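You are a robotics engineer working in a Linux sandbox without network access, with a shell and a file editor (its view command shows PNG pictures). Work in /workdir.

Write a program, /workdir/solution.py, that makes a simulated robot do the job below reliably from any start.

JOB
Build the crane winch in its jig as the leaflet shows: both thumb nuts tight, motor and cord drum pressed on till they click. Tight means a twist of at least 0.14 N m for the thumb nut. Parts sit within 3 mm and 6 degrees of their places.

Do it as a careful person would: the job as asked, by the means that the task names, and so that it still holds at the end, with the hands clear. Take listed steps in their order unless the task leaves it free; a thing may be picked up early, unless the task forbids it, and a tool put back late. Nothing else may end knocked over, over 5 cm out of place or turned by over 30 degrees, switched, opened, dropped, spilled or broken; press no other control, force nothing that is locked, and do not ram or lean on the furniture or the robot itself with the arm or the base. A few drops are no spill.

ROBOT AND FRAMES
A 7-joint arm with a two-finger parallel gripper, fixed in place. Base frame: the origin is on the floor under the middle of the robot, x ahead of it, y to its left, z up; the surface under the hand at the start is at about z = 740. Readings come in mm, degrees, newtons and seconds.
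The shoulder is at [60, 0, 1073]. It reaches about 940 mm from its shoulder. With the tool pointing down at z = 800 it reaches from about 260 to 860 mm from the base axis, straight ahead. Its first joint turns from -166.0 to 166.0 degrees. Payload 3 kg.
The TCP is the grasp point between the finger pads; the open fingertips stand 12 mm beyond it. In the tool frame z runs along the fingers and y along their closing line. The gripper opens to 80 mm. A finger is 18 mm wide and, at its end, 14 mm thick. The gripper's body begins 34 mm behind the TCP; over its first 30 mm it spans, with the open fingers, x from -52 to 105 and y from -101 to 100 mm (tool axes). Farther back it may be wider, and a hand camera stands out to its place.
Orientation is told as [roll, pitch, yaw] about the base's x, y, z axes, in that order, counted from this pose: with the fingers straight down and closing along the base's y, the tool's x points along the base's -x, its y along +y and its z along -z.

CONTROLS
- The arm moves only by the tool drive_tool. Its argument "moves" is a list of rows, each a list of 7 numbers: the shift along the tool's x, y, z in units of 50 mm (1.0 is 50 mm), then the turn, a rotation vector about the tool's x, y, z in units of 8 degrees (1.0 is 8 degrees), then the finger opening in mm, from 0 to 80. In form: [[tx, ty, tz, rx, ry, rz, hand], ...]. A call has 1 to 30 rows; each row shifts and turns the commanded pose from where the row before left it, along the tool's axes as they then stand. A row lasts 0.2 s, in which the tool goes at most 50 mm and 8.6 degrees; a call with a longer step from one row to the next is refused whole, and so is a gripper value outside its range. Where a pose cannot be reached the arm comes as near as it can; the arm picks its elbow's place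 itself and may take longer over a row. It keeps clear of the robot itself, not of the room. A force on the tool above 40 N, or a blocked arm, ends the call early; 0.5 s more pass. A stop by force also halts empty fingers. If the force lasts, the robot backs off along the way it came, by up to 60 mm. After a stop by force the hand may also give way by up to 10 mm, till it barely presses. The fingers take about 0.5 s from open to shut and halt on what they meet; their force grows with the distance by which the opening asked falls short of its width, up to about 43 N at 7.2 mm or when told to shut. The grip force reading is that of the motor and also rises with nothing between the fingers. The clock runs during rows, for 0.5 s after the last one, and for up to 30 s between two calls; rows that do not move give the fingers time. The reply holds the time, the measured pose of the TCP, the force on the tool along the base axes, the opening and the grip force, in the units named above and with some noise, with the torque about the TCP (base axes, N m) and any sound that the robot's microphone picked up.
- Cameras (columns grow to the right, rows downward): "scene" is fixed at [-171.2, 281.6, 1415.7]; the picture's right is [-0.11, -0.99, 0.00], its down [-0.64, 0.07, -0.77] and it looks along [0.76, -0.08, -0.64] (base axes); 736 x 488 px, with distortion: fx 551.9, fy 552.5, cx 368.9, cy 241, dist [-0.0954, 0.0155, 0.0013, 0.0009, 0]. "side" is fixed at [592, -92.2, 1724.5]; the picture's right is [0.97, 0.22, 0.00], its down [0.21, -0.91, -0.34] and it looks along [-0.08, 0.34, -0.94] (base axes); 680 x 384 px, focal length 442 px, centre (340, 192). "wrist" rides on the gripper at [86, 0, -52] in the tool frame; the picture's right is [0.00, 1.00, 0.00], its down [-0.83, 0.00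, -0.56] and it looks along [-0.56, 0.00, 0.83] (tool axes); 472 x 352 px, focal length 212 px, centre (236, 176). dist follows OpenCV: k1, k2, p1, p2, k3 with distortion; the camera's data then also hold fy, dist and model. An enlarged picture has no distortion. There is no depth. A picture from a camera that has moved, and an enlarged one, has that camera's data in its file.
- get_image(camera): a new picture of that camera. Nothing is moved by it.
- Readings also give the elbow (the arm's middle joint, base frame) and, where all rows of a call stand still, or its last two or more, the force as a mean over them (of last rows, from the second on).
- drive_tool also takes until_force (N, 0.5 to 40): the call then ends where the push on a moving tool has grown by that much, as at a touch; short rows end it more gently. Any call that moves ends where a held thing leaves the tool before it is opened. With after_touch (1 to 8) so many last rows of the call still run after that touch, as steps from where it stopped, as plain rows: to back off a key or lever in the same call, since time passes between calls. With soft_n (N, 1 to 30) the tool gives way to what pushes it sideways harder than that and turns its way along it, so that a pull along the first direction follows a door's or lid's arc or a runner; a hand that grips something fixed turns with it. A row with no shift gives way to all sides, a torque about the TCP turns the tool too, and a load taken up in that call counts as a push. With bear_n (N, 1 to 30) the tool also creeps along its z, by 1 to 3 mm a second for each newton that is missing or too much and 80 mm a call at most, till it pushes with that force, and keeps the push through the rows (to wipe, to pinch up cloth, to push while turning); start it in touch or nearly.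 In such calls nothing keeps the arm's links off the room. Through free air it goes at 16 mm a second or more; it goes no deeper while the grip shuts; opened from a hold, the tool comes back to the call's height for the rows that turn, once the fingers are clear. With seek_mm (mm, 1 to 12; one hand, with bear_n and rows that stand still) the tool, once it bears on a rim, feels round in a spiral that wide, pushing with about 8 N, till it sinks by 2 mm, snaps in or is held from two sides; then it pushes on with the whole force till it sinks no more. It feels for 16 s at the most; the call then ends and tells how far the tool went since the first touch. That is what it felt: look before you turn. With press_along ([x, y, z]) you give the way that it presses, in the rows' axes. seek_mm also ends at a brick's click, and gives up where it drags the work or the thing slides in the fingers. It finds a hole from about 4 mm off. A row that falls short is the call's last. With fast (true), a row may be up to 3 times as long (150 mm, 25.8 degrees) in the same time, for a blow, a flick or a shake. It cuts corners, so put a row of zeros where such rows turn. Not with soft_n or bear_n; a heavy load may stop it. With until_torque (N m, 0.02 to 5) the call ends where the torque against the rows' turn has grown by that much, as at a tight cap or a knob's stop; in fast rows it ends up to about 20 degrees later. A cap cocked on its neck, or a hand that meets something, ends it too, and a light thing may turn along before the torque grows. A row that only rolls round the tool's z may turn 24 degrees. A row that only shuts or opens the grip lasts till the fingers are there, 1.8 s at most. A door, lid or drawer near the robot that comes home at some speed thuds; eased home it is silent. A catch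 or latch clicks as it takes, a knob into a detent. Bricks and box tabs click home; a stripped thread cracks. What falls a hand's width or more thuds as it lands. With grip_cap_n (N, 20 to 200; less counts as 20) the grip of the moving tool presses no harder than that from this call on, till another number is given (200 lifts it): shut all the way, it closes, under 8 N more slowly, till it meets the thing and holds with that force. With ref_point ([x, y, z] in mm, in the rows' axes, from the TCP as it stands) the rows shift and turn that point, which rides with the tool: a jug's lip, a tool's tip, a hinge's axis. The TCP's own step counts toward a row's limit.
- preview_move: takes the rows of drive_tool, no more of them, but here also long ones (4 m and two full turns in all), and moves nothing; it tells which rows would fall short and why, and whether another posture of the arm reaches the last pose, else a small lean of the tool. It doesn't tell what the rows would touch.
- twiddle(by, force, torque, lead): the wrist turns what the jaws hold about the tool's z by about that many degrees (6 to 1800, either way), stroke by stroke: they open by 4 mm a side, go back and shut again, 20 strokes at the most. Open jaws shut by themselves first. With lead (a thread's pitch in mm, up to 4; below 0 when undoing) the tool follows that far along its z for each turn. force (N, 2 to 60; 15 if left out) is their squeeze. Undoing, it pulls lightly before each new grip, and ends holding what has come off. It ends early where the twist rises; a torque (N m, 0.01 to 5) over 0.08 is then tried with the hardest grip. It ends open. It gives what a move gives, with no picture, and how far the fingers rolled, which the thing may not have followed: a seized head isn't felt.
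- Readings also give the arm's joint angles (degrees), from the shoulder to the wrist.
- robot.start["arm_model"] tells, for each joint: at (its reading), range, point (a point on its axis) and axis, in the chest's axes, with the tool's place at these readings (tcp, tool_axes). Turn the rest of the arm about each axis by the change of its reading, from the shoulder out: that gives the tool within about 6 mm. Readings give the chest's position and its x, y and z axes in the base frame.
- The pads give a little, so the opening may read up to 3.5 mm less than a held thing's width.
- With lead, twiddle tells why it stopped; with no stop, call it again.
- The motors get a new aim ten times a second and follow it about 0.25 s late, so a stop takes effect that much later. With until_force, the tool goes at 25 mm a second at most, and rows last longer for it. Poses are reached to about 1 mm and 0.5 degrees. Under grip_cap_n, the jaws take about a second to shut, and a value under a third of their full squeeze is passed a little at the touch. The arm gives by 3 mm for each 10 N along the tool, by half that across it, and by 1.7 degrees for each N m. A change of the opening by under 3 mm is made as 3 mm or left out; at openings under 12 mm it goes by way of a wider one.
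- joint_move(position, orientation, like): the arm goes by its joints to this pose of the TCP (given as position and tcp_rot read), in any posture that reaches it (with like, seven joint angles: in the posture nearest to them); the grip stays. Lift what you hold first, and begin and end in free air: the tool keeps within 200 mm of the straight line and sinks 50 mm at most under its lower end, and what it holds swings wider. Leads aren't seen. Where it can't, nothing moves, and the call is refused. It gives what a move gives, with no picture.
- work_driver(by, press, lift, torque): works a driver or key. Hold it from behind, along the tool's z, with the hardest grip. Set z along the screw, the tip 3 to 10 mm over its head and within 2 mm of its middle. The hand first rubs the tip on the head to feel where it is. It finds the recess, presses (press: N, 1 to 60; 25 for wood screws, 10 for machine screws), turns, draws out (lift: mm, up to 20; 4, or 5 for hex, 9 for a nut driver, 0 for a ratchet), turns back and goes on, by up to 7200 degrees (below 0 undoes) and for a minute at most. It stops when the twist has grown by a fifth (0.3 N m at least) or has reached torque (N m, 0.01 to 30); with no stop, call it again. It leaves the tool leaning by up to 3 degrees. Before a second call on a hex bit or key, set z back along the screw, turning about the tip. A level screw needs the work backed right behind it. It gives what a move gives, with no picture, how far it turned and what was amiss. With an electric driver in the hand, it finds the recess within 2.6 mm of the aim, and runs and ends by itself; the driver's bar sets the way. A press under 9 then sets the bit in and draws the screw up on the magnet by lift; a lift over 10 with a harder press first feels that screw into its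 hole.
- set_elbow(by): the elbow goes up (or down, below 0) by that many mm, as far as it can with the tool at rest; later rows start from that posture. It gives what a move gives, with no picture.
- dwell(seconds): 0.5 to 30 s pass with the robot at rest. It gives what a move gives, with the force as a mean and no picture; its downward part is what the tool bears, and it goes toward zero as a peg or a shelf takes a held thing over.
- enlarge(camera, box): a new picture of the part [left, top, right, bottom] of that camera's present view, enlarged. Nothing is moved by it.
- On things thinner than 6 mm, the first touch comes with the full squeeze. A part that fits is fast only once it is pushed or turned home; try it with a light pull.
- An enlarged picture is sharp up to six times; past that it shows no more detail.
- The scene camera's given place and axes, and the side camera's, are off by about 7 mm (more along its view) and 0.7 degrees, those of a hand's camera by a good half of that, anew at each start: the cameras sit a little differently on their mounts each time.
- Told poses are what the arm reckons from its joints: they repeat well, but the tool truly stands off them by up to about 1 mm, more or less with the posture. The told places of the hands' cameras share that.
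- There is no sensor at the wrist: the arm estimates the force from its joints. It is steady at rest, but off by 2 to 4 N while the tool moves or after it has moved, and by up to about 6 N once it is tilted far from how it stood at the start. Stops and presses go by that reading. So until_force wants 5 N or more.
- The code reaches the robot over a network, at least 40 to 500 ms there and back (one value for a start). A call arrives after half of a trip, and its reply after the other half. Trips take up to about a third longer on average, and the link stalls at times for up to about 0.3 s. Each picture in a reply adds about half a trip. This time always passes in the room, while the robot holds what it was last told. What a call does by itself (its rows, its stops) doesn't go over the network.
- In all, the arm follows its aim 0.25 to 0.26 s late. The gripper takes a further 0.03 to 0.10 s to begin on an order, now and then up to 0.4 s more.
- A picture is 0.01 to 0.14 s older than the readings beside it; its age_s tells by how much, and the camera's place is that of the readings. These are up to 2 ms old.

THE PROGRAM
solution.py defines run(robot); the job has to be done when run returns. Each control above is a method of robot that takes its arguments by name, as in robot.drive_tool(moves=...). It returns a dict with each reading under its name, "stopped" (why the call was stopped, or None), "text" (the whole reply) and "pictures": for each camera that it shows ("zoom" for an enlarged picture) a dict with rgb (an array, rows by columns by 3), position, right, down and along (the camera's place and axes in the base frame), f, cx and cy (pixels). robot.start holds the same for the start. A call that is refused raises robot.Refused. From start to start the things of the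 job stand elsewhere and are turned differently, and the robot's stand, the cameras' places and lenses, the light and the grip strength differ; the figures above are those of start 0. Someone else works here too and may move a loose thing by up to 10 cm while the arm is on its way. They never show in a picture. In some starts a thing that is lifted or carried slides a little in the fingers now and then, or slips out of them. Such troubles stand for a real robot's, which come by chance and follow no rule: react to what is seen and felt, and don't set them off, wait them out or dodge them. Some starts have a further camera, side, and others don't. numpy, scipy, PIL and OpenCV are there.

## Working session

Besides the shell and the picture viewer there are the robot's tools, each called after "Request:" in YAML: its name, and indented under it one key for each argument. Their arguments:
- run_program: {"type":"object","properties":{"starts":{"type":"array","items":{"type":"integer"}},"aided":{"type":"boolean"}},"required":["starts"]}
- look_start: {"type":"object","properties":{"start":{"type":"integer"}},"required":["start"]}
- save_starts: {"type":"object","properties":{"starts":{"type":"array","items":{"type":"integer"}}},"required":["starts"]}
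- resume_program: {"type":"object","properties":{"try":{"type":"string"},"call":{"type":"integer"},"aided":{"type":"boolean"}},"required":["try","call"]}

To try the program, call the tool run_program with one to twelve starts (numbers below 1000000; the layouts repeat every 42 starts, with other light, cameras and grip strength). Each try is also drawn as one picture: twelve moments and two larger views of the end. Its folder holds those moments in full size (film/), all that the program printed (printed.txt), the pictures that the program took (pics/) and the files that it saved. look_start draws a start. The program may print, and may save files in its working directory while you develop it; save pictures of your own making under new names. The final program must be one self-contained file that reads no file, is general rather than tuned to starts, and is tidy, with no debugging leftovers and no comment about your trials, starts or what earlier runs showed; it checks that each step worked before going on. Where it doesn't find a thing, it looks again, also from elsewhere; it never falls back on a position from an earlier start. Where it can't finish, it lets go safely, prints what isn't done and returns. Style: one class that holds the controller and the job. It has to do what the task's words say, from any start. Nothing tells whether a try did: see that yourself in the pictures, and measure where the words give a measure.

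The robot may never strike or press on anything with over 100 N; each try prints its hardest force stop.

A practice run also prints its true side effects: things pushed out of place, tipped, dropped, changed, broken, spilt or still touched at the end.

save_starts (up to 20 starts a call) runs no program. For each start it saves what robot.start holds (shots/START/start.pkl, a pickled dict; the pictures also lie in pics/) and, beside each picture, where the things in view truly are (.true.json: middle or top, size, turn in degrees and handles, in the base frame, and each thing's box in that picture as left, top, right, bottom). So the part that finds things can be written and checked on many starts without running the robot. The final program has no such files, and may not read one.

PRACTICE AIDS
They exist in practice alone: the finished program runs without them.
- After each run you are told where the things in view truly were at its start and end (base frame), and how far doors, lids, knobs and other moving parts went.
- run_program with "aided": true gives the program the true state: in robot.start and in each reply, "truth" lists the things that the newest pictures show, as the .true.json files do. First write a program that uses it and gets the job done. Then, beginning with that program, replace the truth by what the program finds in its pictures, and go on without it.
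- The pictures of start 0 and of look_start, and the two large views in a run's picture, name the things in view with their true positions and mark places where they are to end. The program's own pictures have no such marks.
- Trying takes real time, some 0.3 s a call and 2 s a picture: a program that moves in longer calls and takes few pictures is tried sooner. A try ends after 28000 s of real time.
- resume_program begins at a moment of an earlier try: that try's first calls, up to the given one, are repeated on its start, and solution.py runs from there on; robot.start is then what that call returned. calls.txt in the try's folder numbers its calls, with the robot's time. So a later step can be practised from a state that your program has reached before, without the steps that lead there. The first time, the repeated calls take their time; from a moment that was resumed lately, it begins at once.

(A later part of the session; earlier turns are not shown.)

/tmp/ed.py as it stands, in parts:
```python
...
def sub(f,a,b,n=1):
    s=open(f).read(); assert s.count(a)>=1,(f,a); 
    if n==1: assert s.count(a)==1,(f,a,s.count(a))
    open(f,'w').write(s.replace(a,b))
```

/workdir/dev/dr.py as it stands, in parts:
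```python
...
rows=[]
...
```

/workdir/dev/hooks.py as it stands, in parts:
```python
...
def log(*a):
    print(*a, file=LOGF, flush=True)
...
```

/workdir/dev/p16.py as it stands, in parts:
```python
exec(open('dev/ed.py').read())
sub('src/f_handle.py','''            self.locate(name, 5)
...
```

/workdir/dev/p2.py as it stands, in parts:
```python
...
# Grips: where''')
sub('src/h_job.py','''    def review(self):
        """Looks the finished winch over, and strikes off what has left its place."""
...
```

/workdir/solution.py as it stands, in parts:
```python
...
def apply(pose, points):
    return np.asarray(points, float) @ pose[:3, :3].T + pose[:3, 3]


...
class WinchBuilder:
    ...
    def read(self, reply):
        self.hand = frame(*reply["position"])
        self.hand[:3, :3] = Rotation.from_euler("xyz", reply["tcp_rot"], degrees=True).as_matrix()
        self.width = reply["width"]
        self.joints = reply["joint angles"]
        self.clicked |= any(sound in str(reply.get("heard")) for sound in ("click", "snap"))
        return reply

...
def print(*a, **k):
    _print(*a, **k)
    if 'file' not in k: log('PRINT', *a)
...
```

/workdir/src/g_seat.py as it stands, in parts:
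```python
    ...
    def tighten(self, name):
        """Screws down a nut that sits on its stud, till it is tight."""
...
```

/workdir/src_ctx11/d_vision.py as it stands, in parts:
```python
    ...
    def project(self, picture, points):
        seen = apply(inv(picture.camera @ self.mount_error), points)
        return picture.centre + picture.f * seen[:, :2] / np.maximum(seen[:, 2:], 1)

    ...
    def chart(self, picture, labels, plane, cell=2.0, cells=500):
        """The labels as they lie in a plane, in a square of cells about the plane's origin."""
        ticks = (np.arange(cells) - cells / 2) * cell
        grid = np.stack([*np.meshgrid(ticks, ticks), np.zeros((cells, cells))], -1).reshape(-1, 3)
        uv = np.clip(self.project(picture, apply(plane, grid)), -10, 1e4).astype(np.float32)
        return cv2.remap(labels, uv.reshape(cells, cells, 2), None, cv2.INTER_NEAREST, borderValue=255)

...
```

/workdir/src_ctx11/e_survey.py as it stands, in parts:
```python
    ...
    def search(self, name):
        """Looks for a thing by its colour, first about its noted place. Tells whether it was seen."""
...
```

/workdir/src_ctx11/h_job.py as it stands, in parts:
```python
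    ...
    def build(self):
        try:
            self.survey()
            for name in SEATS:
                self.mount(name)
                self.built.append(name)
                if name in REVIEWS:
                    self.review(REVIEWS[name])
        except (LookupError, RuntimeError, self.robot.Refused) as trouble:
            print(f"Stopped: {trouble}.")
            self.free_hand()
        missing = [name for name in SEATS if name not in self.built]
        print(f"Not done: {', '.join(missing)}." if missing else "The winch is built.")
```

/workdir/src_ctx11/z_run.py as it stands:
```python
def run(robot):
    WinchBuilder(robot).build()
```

```bash
cd /workdir; cat > dev/p17.py <<'EOF'
exec(open('dev/ed.py').read())
sub('src/d_vision.py','''        grid = np.stack([*np.meshgrid(ticks, ticks), np.zeros((cells, cells))], -1).reshape(-1, 3)
        uv = np.clip(self.project(picture, apply(plane, grid)), -10, 1e4).astype(np.float32)''','''        points = np.stack([*np.meshgrid(ticks, ticks), np.zeros((cells, cells))], -1).reshape(-1, 3)
        uv = np.clip(self.project(picture, apply(plane, points)), -10, 1e4).astype(np.float32)''')
sub('src/h_job.py','except (LookupError, RuntimeError, self.robot.Refused) as trouble:','except (LookupError, RuntimeError, ValueError, self.robot.Refused) as trouble:')
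EOF
python dev/p17.py; dev/mk.sh final; wc solution.py; python -m pyflakes solution.py; python -m pycodestyle --max-line-length=120 solution.py | head; awk 'length>120' solution.py | wc -l; grep -n 'open(\|pickle\|truth\|import os\|time\.' solution.py; grep -n '#' solution.py | cut -c1-140; python - <<'EOF'
import re,ast
s=open('/workdir/solution.py').read()
print([ (m.start(), s[:m.start()].count('\n')) for m in re.finditer(r'\n\n\n\n',s)], repr(s[-120:]))
t=ast.parse(s); names=[n.name for n in ast.walk(t) if isinstance(n,ast.FunctionDef)]+[x.id for n in t.body if isinstance(n,ast.Assign) for x in ast.walk(n.targets[0]) if isinstance(x,ast.Name)]
print('unused',[n for n in names if len(re.findall(r'\b'+n+r'\b',s))<2])
print([s.split('\n')[i-1][:60] for i,l in enumerate(s.split('\n')) if l.startswith('    # -----') and s.split('\n')[i-1]!=''])
print([i for i,l in enumerate(s.split('\n')) if l.startswith('    ') and s.split('\n')[i-1]=='' and s.split('\n')[i-2]==''])
EOF
```

```text
 1513 10551 84017 solution.py
0
192:# The hand without its fingers: palm, connector, camera and wrist.
247:# Colours as log(R/G), log(B/G) and log brightness, all relative to the green mat.
256:# How things look on the mat: half length, half width, height of what is seen.
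264:# The steps in the leaflet's order: each part's seat in the case (the case's is in the jig), how far above
265:# its seat it first meets something, and how far above it may stay under a light push.
275:# The twists in N m at which a nut's last strokes stop; a weak grip slips before the higher one.
288:# What is looked over once more after a step: the shafts while they still show well, and the finished winch.
291:# Grips: where along the part, the fingertips' height over its foot, the hand's yaws, the width held.
302:# Grips for a part that has tumbled, with the height of the point that the pads take.
314:# The poses, relative to a part, in which it looks much the same.
317:# How far the hand may pitch with its fingertips at the table.
319:# How a part may lie in the fingers: as it was taken, slid down, pushed aside, slid far down. Each has the share of
320:# found edges under which it is tried, its handicap, how far the part has sunk, and the spread about that.
323:# A shaft that has both slid and tipped looks just like one that has not moved, so the two are tried apart.
359:    # ------------------------------------------------------------------ the arm
459:    # ------------------------------------------------------------------ keeping clear of things
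513:        # Where the arm cannot turn the hand on the way, it turns it upright and within easy reach.
529:    # ------------------------------------------------------------------ pictures
553:    # ------------------------------------------------------------------ spotting things by colour
613:    # ------------------------------------------------------------------ measuring things by their edges
715:    # ------------------------------------------------------------------ finding things
828:    # ------------------------------------------------------------------ finding a part in any attitude
987:        # A lying motor rolls square between the pads.
1026:    # ------------------------------------------------------------------ choosing a grip
1146:            # A shaft that does not turn flat between the pads is wedged, and would take the case along.
1154:    # ------------------------------------------------------------------ picking up and putting down
1286:    # ------------------------------------------------------------------ setting in place
1297:        # The bridge in the hand hides nearly all of the case.
1345:        # A nut that has begun to take its thread would lift the whole case with it.
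1391:        # From one side, a shaft that has fallen over can pass for a standing one.
1403:    # ------------------------------------------------------------------ the thumb nuts
1452:    # ------------------------------------------------------------------ the job
[(83965, 1507)] ' done: {\', \'.join(missing)}." if missing else "The winch is built.")\n\n\n\ndef run(robot):\n    WinchBuilder(robot).build()\n'
unused ['run', '__init__']
[]
[]
python3.13: No module named pyflakes
python3.13: No module named pycodestyle
```

```bash
cd /workdir; python - <<'EOF'
s=open('src/h_job.py').read().rstrip('\n')+'\n'; open('src/h_job.py','w').write(s)
open('src/z_run.py','w').write('\n\ndef run(robot):\n    WinchBuilder(robot).build()\n')
EOF
dev/mk.sh final; tail -22 solution.py; cp solution.py dev/final_v1.py; md5sum solution.py
```

```text
        for name in names:
            if not self.seated(name):
                self.built.remove(name)
                raise LookupError(f"the {name} has left its place")

    def build(self):
        try:
            self.survey()
            for name in SEATS:
                self.mount(name)
                self.built.append(name)
                if name in REVIEWS:
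                    self.review(REVIEWS[name])
        except (LookupError, RuntimeError, ValueError, self.robot.Refused) as trouble:
            print(f"Stopped: {trouble}.")
            self.free_hand()
        missing = [name for name in SEATS if name not in self.built]
        print(f"Not done: {', '.join(missing)}." if missing else "The winch is built.")


def run(robot):
    WinchBuilder(robot).build()
5e61dba77be2621b98b44a954e7b364b  solution.py
```

Request:
run_program:
  starts: [20,21,22,23,24,25,26,27,28,29]
  aided: false

```text
start 20: the program ran to its end; ended at 655 s after 361 calls; force stops 0; side effects: none; picture: runs/045_start20/film.png
truly, at the start (base frame, mm): winch case middle [513.0, 511.0, 763.0], turned -131.0 degrees; long shaft middle [600.0, 223.0, 775.0], turned 142.0 degrees; red gear middle [628.0, 138.0, 756.0], turned 142.0 degrees; green gear middle [680.0, 97.0, 756.0], turned 142.0 degrees; white gear middle [577.0, 178.0, 756.0], turned 142.0 degrees; bridge plate middle [350.0, 568.0, 746.0], turned 134.0 degrees; spacer middle [342.0, 344.0, 744.0], turned -7.0 degrees; thumb nut middle [565.0, 82.0, 747.0], turned 171.0 degrees; thumb nut middle [436.0, 567.0, 747.0], turned -157.0 degrees; winch motor middle [711.0, 132.0, 766.0], turned -38.0 degrees; cord drum middle [412.0, 257.0, 752.0], turned -55.0 degrees; top knob middle [104.0, 620.0, 755.0], turned -45.0 degrees; collar middle [161.0, 663.0, 744.0], turned 135.0 degrees; centre column middle [224.0, 719.0, 801.0], turned -45.0 degrees
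truly, at the end (base frame, mm): winch case middle [595.0, 348.0, 773.0], turned -45.0 degrees; short shaft middle [585.0, 358.0, 771.0], turned 100.0 degrees; red gear middle [620.0, 323.0, 772.0], turned 120.0 degrees; green gear middle [602.0, 342.0, 772.0], turned -180.0 degrees; white gear middle [585.0, 358.0, 772.0], turned 150.0 degrees; bridge plate middle [599.0, 344.0, 789.0], turned -45.0 degrees; thumb nut middle [646.0, 297.0, 793.0], turned 111.0 degrees; thumb nut middle [551.0, 392.0, 793.0], turned -61.0 degrees; winch motor middle [570.0, 373.0, 796.0], turned -44.0 degrees; cord drum middle [621.0, 323.0, 807.0], turned -55.0 degrees; gear stand middle [641.0, 153.0, 749.0], turned -38.0 degrees; leaflet middle [830.0, 500.0, 873.0], turned -43.0 degrees
The winch is built.

start 21: the program ran to its end; ended at 669 s after 370 calls; force stops 0; side effects: none; picture: runs/045_start21/film.png
truly, at the start (base frame, mm): winch case middle [317.0, 475.0, 763.0], turned 100.0 degrees; long shaft middle [720.0, 134.0, 775.0], turned 155.0 degrees; red gear middle [767.0, 57.0, 756.0], turned 155.0 degrees; green gear middle [826.0, 30.0, 756.0], turned 155.0 degrees; white gear middle [708.0, 85.0, 756.0], turned 155.0 degrees; bridge plate middle [524.0, 175.0, 746.0], turned -33.0 degrees; spacer middle [493.0, 322.0, 744.0], turned 52.0 degrees; thumb nut middle [547.0, 484.0, 747.0], turned 74.0 degrees; thumb nut middle [658.0, 404.0, 747.0], turned 145.0 degrees; winch motor middle [849.0, 72.0, 766.0], turned -25.0 degrees; cord drum middle [652.0, 157.0, 752.0], turned 118.0 degrees; top knob middle [139.0, 585.0, 755.0], turned -45.0 degrees; centre column middle [260.0, 684.0, 801.0], turned -45.0 degrees; collar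 middle [196.0, 627.0, 744.0], turned 135.0 degrees; crown gear middle [76.0, 648.0, 748.0], turned -45.0 degrees
truly, at the end (base frame, mm): winch case middle [631.0, 313.0, 773.0], turned -45.0 degrees; short shaft middle [638.0, 306.0, 770.0], turned -168.0 degrees; short shaft middle [621.0, 323.0, 770.0], turned -121.0 degrees; red gear middle [656.0, 288.0, 772.0], turned -148.0 degrees; green gear middle [638.0, 307.0, 772.0], turned -179.0 degrees; white gear middle [621.0, 323.0, 772.0], turned 165.0 degrees; bridge plate middle [635.0, 309.0, 789.0], turned -45.0 degrees; thumb nut middle [587.0, 357.0, 793.0], turned 107.0 degrees; thumb nut middle [682.0, 262.0, 793.0], turned 88.0 degrees; winch motor middle [606.0, 338.0, 796.0], turned -45.0 degrees; cord drum middle [657.0, 288.0, 807.0], turned 163.0 degrees; leaflet middle [790.0, 479.0, 873.0], turned -43.0 degrees; gear stand middle [777.0, 76.0, 749.0], turned -24.0 degrees
The winch is built.

start 22: the program ran to its end; ended at 722 s after 396 calls; force stops 0; side effects: none; picture: runs/045_start22/film.png
truly, at the start (base frame, mm): winch case middle [468.0, 433.0, 763.0], turned 147.0 degrees; long shaft middle [543.0, 101.0, 775.0], turned 142.0 degrees; red gear middle [571.0, 15.0, 756.0], turned 142.0 degrees; green gear middle [623.0, -24.0, 756.0], turned 142.0 degrees; white gear middle [520.0, 55.0, 756.0], turned 142.0 degrees; bridge plate middle [223.0, 434.0, 746.0], turned 27.0 degrees; spacer middle [354.0, 291.0, 744.0], turned -57.0 degrees; thumb nut middle [448.0, 174.0, 747.0], turned -139.0 degrees; thumb nut middle [448.0, 109.0, 747.0], turned -87.0 degrees; winch motor middle [654.0, 11.0, 766.0], turned -38.0 degrees; cord drum middle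 [415.0, 364.0, 752.0], turned 79.0 degrees; leaflet middle [664.0, 499.0, 873.0], turned -52.0 degrees
truly, at the end (base frame, mm): winch case middle [525.0, 277.0, 773.0], turned -45.0 degrees; short shaft middle [531.0, 271.0, 770.0], turned -168.0 degrees; short shaft middle [514.0, 288.0, 770.0], turned -139.0 degrees; red gear middle [550.0, 252.0, 772.0], turned -150.0 degrees; green gear middle [531.0, 271.0, 772.0], turned 179.0 degrees; white gear middle [514.0, 287.0, 772.0], turned 149.0 degrees; bridge plate middle [529.0, 274.0, 789.0], turned -45.0 degrees; thumb nut middle [576.0, 226.0, 793.0], turned 170.0 degrees; thumb nut middle [481.0, 321.0, 793.0], turned -96.0 degrees; winch motor middle [500.0, 302.0, 796.0], turned -45.0 degrees; cord drum middle [550.0, 252.0, 807.0], turned 64.0 degrees; gear stand middle [583.0, 31.0, 749.0], turned -38.0 degrees; leaflet middle [664.0, 499.0, 873.0], turned -52.0 degrees
Trying again: the bridge slipped out of the fingers.
The winch is built.

start 23: the program ran to its end; ended at 662 s after 360 calls; force stops 0; side effects: none; picture: runs/045_start23/film.png
truly, at the start (base frame, mm): winch case middle [484.0, 461.0, 763.0], turned 64.0 degrees; long shaft middle [717.0, 91.0, 775.0], turned 119.0 degrees; red gear middle [709.0, 2.0, 756.0], turned 119.0 degrees; green gear middle [740.0, -55.0, 756.0], turned 119.0 degrees; white gear middle [678.0, 59.0, 756.0], turned 119.0 degrees; bridge plate middle [353.0, 356.0, 746.0], turned 142.0 degrees; spacer middle [464.0, 127.0, 744.0], turned 71.0 degrees; thumb nut middle [514.0, 65.0, 747.0], turned 8.0 degrees; thumb nut middle [657.0, 371.0, 747.0], turned -148.0 degrees; winch motor middle [783.0, -36.0, 766.0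], turned -61.0 degrees; cord drum middle [459.0, 191.0, 752.0], turned 137.0 degrees; gear stand middle [726.0, 11.0, 749.0], turned -61.0 degrees
truly, at the end (base frame, mm): winch case middle [596.0, 277.0, 773.0], turned -45.0 degrees; short shaft middle [585.0, 288.0, 770.0], turned -146.0 degrees; red gear middle [621.0, 253.0, 772.0], turned 118.0 degrees; green gear middle [602.0, 271.0, 772.0], turned -180.0 degrees; white gear middle [585.0, 288.0, 772.0], turned 148.0 degrees; bridge plate middle [599.0, 274.0, 789.0], turned -45.0 degrees; thumb nut middle [552.0, 321.0, 793.0], turned -5.0 degrees; thumb nut middle [647.0, 226.0, 793.0], turned 172.0 degrees; winch motor middle [570.0, 303.0, 796.0], turned -45.0 degrees; cord drum middle [620.0, 253.0, 807.0], turned 137.0 degrees; gear stand middle [726.0, 11.0, 749.0], turned -61.0 degrees; leaflet middle [869.0, 399.0, 873.0], turned -50.0 degrees
The winch is built.

start 24: the program ran to its end; ended at 736 s after 395 calls; force stops 0; side effects: none; picture: runs/045_start24/film.png
truly, at the start (base frame, mm): winch case middle [383.0, 520.0, 763.0], turned -38.0 degrees; long shaft middle [719.0, 239.0, 775.0], turned 131.0 degrees; red gear middle [731.0, 149.0, 756.0], turned 131.0 degrees; green gear middle [774.0, 101.0, 756.0], turned 131.0 degrees; white gear middle [688.0, 198.0, 756.0], turned 131.0 degrees; bridge plate middle [293.0, 290.0, 746.0], turned -83.0 degrees; spacer middle [397.0, 216.0, 744.0], turned -31.0 degrees; thumb nut middle [616.0, 226.0, 747.0], turned 110.0 degrees; thumb nut middle [666.0, 310.0, 747.0], turned 16.0 degrees; winch motor middle [811.0, 129.0, 766.0], turned -49.0 degrees; cord drum middle [588.0, 363.0, 752.0], turned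 -12.0 degrees; leaflet middle [590.0, 576.0, 873.0], turned -44.0 degrees
truly, at the end (base frame, mm): winch case middle [489.0, 312.0, 773.0], turned -45.0 degrees; short shaft middle [495.0, 306.0, 770.0], turned 146.0 degrees; short shaft middle [478.0, 323.0, 770.0], turned 79.0 degrees; red gear middle [514.0, 288.0, 772.0], turned 118.0 degrees; green gear middle [496.0, 306.0, 772.0], turned -180.0 degrees; white gear middle [478.0, 323.0, 772.0], turned 165.0 degrees; bridge plate middle [493.0, 309.0, 789.0], turned -45.0 degrees; thumb nut middle [445.0, 356.0, 793.0], turned 99.0 degrees; thumb nut middle [540.0, 262.0, 793.0], turned -53.0 degrees; winch motor middle [464.0, 337.0, 796.0], turned -44.0 degrees; cord drum middle [514.0, 288.0, 807.0], turned 4.0 degrees; gear stand middle [747.0, 159.0, 749.0], turned -48.0 degrees; leaflet middle [590.0, 576.0, 873.0], turned -44.0 degrees
The winch is built.

start 25: the program ran to its end; ended at 710 s after 393 calls; force stops 0; side effects: none; picture: runs/045_start25/film.png
truly, at the start (base frame, mm): winch case middle [539.0, -95.0, 763.0], turned 34.0 degrees; long shaft middle [434.0, -489.0, 775.0], turned 106.0 degrees; short shaft middle [446.0, -532.0, 763.0], turned 106.0 degrees; short shaft middle [458.0, -575.0, 763.0], turned 106.0 degrees; red gear middle [406.0, -574.0, 756.0], turned 106.0 degrees; green gear middle [423.0, -637.0, 756.0], turned 106.0 degrees; white gear middle [388.0, -512.0, 756.0], turned 106.0 degrees; bridge plate middle [553.0, -225.0, 746.0], turned 3.0 degrees; spacer middle [631.0, -445.0, 744.0], turned -112.0 degrees; thumb nut middle [311.0, -252.0, 747.0], turned 97.0 degrees; thumb nut middle [362.0, -337.0, 747.0], turned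 178.0 degrees; winch motor middle [469.0, -627.0, 766.0], turned -74.0 degrees; cord drum middle [618.0, -302.0, 752.0], turned 11.0 degrees; gear stand middle [425.0, -569.0, 749.0], turned -74.0 degrees; leaflet middle [784.0, -386.0, 873.0], turned -85.0 degrees
truly, at the end (base frame, mm): winch case middle [517.0, -375.0, 773.0], turned -90.0 degrees; short shaft middle [518.0, -383.0, 770.0], turned 101.0 degrees; short shaft middle [517.0, -360.0, 770.0], turned -168.0 degrees; red gear middle [517.0, -410.0, 772.0], turned 90.0 degrees; green gear middle [517.0, -383.0, 772.0], turned 136.0 degrees; white gear middle [517.0, -360.0, 772.0], turned 118.0 degrees; bridge plate middle [517.0, -380.0, 789.0], turned -90.0 degrees; thumb nut middle [517.0, -313.0, 793.0], turned 109.0 degrees; thumb nut middle [517.0, -447.0, 793.0], turned -136.0 degrees; winch motor middle [518.0, -339.0, 796.0], turned -90.0 degrees; cord drum middle [517.0, -410.0, 807.0], turned -5.0 degrees; gear stand middle [425.0, -569.0, 749.0], turned -74.0 degrees; leaflet middle [784.0, -386.0, 873.0], turned -85.0 degrees
Trying again: the left nut slipped out of the fingers.
The winch is built.

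start 26: the program ran to its end; ended at 848 s after 434 calls; force stops 0; side effects: none; picture: runs/045_start26/film.png
truly, at the start (base frame, mm): winch case middle [536.0, 330.0, 763.0], turned 42.0 degrees; long shaft middle [741.0, 2.0, 775.0], turned 158.0 degrees; red gear middle [791.0, -73.0, 756.0], turned 158.0 degrees; green gear middle [852.0, -97.0, 756.0], turned 158.0 degrees; white gear middle [731.0, -48.0, 756.0], turned 158.0 degrees; bridge plate middle [412.0, 434.0, 746.0], turned -177.0 degrees; spacer middle [719.0, 304.0, 744.0], turned -160.0 degrees; thumb nut middle [497.0, 131.0, 747.0], turned 31.0 degrees; thumb nut middle [547.0, 79.0, 747.0], turned 153.0 degrees; winch motor middle [872.0, -55.0, 766.0], turned -22.0 degrees; cord drum middle [591.0, -15.0, 752.0], turned 173.0 degrees; centre column middle [295.0, 578.0, 801.0], turned -45.0 degrees; top knob middle [175.0, 479.0, 755.0], turned -45.0 degrees; collar middle [231.0, 521.0, 744.0], turned 135.0 degrees; striped canopy middle [210.0, 691.0, 760.0], turned -45.0 degrees; cell rest middle [37.0, 610.0, 745.0], turned -45.0 degrees
truly, at the end (base frame, mm): winch case middle [666.0, 207.0, 773.0], turned -45.0 degrees; short shaft middle [656.0, 217.0, 770.0], turned -101.0 degrees; red gear middle [691.0, 182.0, 772.0], turned 135.0 degrees; green gear middle [673.0, 200.0, 772.0], turned 107.0 degrees; white gear middle [656.0, 217.0, 772.0], turned 180.0 degrees; bridge plate middle [670.0, 203.0, 789.0], turned -45.0 degrees; thumb nut middle [622.0, 250.0, 793.0], turned 8.0 degrees; thumb nut middle [717.0, 156.0, 793.0], turned 64.0 degrees; winch motor middle [641.0, 232.0, 796.0], turned -45.0 degrees; cord drum middle [691.0,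 182.0, 807.0], turned -172.0 degrees; gear stand middle [799.0, -55.0, 749.0], turned -22.0 degrees; leaflet middle [850.0, 405.0, 873.0], turned -36.0 degrees
The winch is built.

start 27: the program ran to its end; ended at 855 s after 362 calls; force stops 0; side effects: none; picture: runs/045_start27/film.png
truly, at the start (base frame, mm): winch case middle [291.0, 515.0, 763.0], turned -94.0 degrees; long shaft middle [670.0, 164.0, 775.0], turned 143.0 degrees; red gear middle [700.0, 79.0, 756.0], turned 143.0 degrees; green gear middle [751.0, 40.0, 756.0], turned 143.0 degrees; white gear middle [648.0, 118.0, 756.0], turned 143.0 degrees; bridge plate middle [408.0, 402.0, 746.0], turned 75.0 degrees; spacer middle [427.0, 139.0, 744.0], turned 48.0 degrees; thumb nut middle [475.0, 173.0, 747.0], turned -128.0 degrees; thumb nut middle [435.0, 259.0, 747.0], turned 96.0 degrees; winch motor middle [782.0, 75.0, 766.0], turned -37.0 degrees; cord drum middle [309.0, 342.0, 752.0], turned 125.0 degrees; gear stand middle [712.0, 95.0, 749.0], turned -37.0 degrees
truly, at the end (base frame, mm): winch case middle [525.0, 277.0, 773.0], turned -45.0 degrees; short shaft middle [515.0, 288.0, 770.0], turned 101.0 degrees; red gear middle [550.0, 253.0, 772.0], turned 119.0 degrees; green gear middle [532.0, 271.0, 772.0], turned -180.0 degrees; white gear middle [515.0, 288.0, 772.0], turned 150.0 degrees; bridge plate middle [529.0, 274.0, 789.0], turned -45.0 degrees; thumb nut middle [481.0, 321.0, 793.0], turned -44.0 degrees; thumb nut middle [576.0, 226.0, 793.0], turned 32.0 degrees; winch motor middle [500.0, 302.0, 796.0], turned -45.0 degrees; cord drum middle [550.0, 252.0, 807.0], turned 95.0 degrees; gear stand middle [711.0, 96.0, 749.0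], turned -38.0 degrees; leaflet middle [650.0, 516.0, 873.0], turned -50.0 degrees
The winch is built.

start 28: the program ran to its end; ended at 723 s after 379 calls; force stops 0; side effects: none; picture: runs/045_start28/film.png
truly, at the start (base frame, mm): winch case middle [538.0, 342.0, 763.0], turned 117.0 degrees; long shaft middle [789.0, 16.0, 775.0], turned 123.0 degrees; short shaft middle [814.0, -22.0, 763.0], turned 123.0 degrees; short shaft middle [839.0, -59.0, 763.0], turned 123.0 degrees; red gear middle [788.0, -74.0, 756.0], turned 123.0 degrees; green gear middle [824.0, -129.0, 756.0], turned 123.0 degrees; white gear middle [753.0, -20.0, 756.0], turned 123.0 degrees; bridge plate middle [370.0, 300.0, 746.0], turned -172.0 degrees; spacer middle [868.0, 112.0, 744.0], turned 160.0 degrees; thumb nut middle [454.0, 138.0, 747.0], turned -45.0 degrees; thumb nut middle [828.0, 183.0, 747.0], turned 96.0 degrees; winch motor middle [865.0, -105.0, 766.0], turned -57.0 degrees; cord drum middle [892.0, 32.0, 752.0], turned -90.0 degrees; centre column middle [330.0, 542.0, 801.0], turned -45.0 degrees; top knob middle [210.0, 443.0, 755.0], turned -45.0 degrees; collar middle [267.0, 486.0, 744.0], turned 135.0 degrees
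truly, at the end (base frame, mm): winch case middle [702.0, 172.0, 773.0], turned -45.0 degrees; short shaft middle [708.0, 165.0, 770.0], turned 154.0 degrees; short shaft middle [691.0, 183.0, 770.0], turned -176.0 degrees; red gear middle [726.0, 147.0, 772.0], turned 165.0 degrees; green gear middle [708.0, 166.0, 772.0], turned 75.0 degrees; white gear middle [691.0, 183.0, 772.0], turned 149.0 degrees; bridge plate middle [705.0, 169.0, 789.0], turned -45.0 degrees; thumb nut middle [752.0, 121.0, 793.0], turned -154.0 degrees; thumb nut middle [658.0, 216.0, 793.0], turned 43.0 degrees; winch motor middle [676.0, 197.0, 796.0], turned -44.0 degrees; cord drum middle [726.0, 147.0, 807.0], turned -180.0 degrees; gear stand middle [806.0, -63.0, 749.0], turned -57.0 degrees; leaflet middle [923.0, 312.0, 873.0], turned -51.0 degrees
The winch is built.

start 29: the program ran to its end; ended at 667 s after 364 calls; force stops 0; side effects: none; picture: runs/045_start29/film.png
truly, at the start (base frame, mm): winch case middle [117.0, 506.0, 763.0], turned 14.0 degrees; long shaft middle [529.0, 386.0, 775.0], turned 151.0 degrees; red gear middle [570.0, 305.0, 756.0], turned 151.0 degrees; green gear middle [626.0, 273.0, 756.0], turned 151.0 degrees; white gear middle [513.0, 337.0, 756.0], turned 151.0 degrees; bridge plate middle [52.0, 667.0, 746.0], turned -153.0 degrees; spacer middle [263.0, 431.0, 744.0], turned 54.0 degrees; thumb nut middle [215.0, 580.0, 747.0], turned -57.0 degrees; thumb nut middle [203.0, 410.0, 747.0], turned -19.0 degrees; winch motor middle [652.0, 313.0, 766.0], turned -29.0 degrees; cord drum middle [338.0, 596.0, 752.0], turned -120.0 degrees; gear stand middle [579.0, 323.0, 749.0], turned -29.0 degrees
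truly, at the end (base frame, mm): winch case middle [348.0, 454.0, 773.0], turned -45.0 degrees; short shaft middle [354.0, 448.0, 770.0], turned 148.0 degrees; short shaft middle [337.0, 465.0, 770.0], turned 108.0 degrees; red gear middle [373.0, 430.0, 772.0], turned -148.0 degrees; green gear middle [354.0, 448.0, 772.0], turned -180.0 degrees; white gear middle [337.0, 465.0, 772.0], turned 165.0 degrees; bridge plate middle [351.0, 451.0, 789.0], turned -45.0 degrees; thumb nut middle [399.0, 403.0, 793.0], turned -65.0 degrees; thumb nut middle [304.0, 498.0, 793.0], turned -67.0 degrees; winch motor middle [322.0, 480.0, 796.0], turned -45.0 degrees; cord drum middle [372.0, 430.0, 807.0], turned -149.0 degrees; gear stand middle [579.0, 323.0, 749.0], turned -29.0 degrees; leaflet middle [484.0, 708.0, 873.0], turned -48.0 degrees
The winch is built.
```

```bash
cd /workdir; ls runs/045_start22 runs/045_start22/film; ls runs/045_start22/pics | tail -6; grep -n 'until_torque' runs/045_start22/calls.txt | head -4 | cut -c1-400; tail -3 runs/045_start22/calls.txt | cut -c1-300
```

```text
runs/045_start22:
calls.txt
film
film.png
pics
printed.txt
solution.py

runs/045_start22/film:
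00_0s.png
01_26s.png
02_84s.png
03_107s.png
04_134s.png
05_168s.png
06_221s.png
07_278s.png
08_362s.png
09_455s.png
10_594s.png
11_722s.png
440_zoom.json
440_zoom.png
441_zoom.json
441_zoom.png
442_zoom.json
442_zoom.png
394 721.0 s enlarge
395 721.2 s enlarge
396 721.5 s enlarge
```

```bash
cd /workdir; python - <<'EOF'
import cv2,glob,numpy as np
ims=[]
for s in range(20,30):
    fs=sorted(glob.glob(f'runs/045_start{s}/pics/*_zoom.png'))
    im=cv2.imread(fs[-6])[::-1,::-1].copy(); im=cv2.resize(im,(378,282))
    cv2.putText(im,str(s),(5,22),0,.7,(255,255,255),2); ims.append(im)
cv2.imwrite('dev/v2.png',np.vstack([np.hstack(ims[:5]),np.hstack(ims[5:])]))
EOF
python - <<'EOF'
# twist readings while the nuts were nipped up, from the logged runs of the same tightening code
import glob,re,numpy as np
peaks=[];rows=[]
for f in sorted(glob.glob('/workdir/runs/04[234]_*/log.txt')):
    t=open(f).read()
    for seg in re.findall(r'>> tighten.*?<< tighten',t,re.S):
        L=[l for l in seg.split('\n') if l.startswith('#')]
        st=[(re.search(r"until_torque': ([\d.]+)",l)[1],'stopped' in l) for l in L if 'until_torque' in l]
        d=[float(re.search(r' T (-?[\d.]+)',l)[1]) for l in L if 'until_torque' in l and 'stopped' in l]
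        rows.append(tuple(a for a,b in st if b)); peaks.append(np.mean(d))
import collections
print(len(rows),collections.Counter(rows)); print(np.round(np.percentile(peaks,[0,10,50,90,100]),2))
EOF
```

```text
70 Counter({('0.3', '0.3'): 34, ('0.3', '0.17'): 18, ('0.17', '0.17'): 18})
[-0.3  -0.24 -0.06  0.06  0.22]
```

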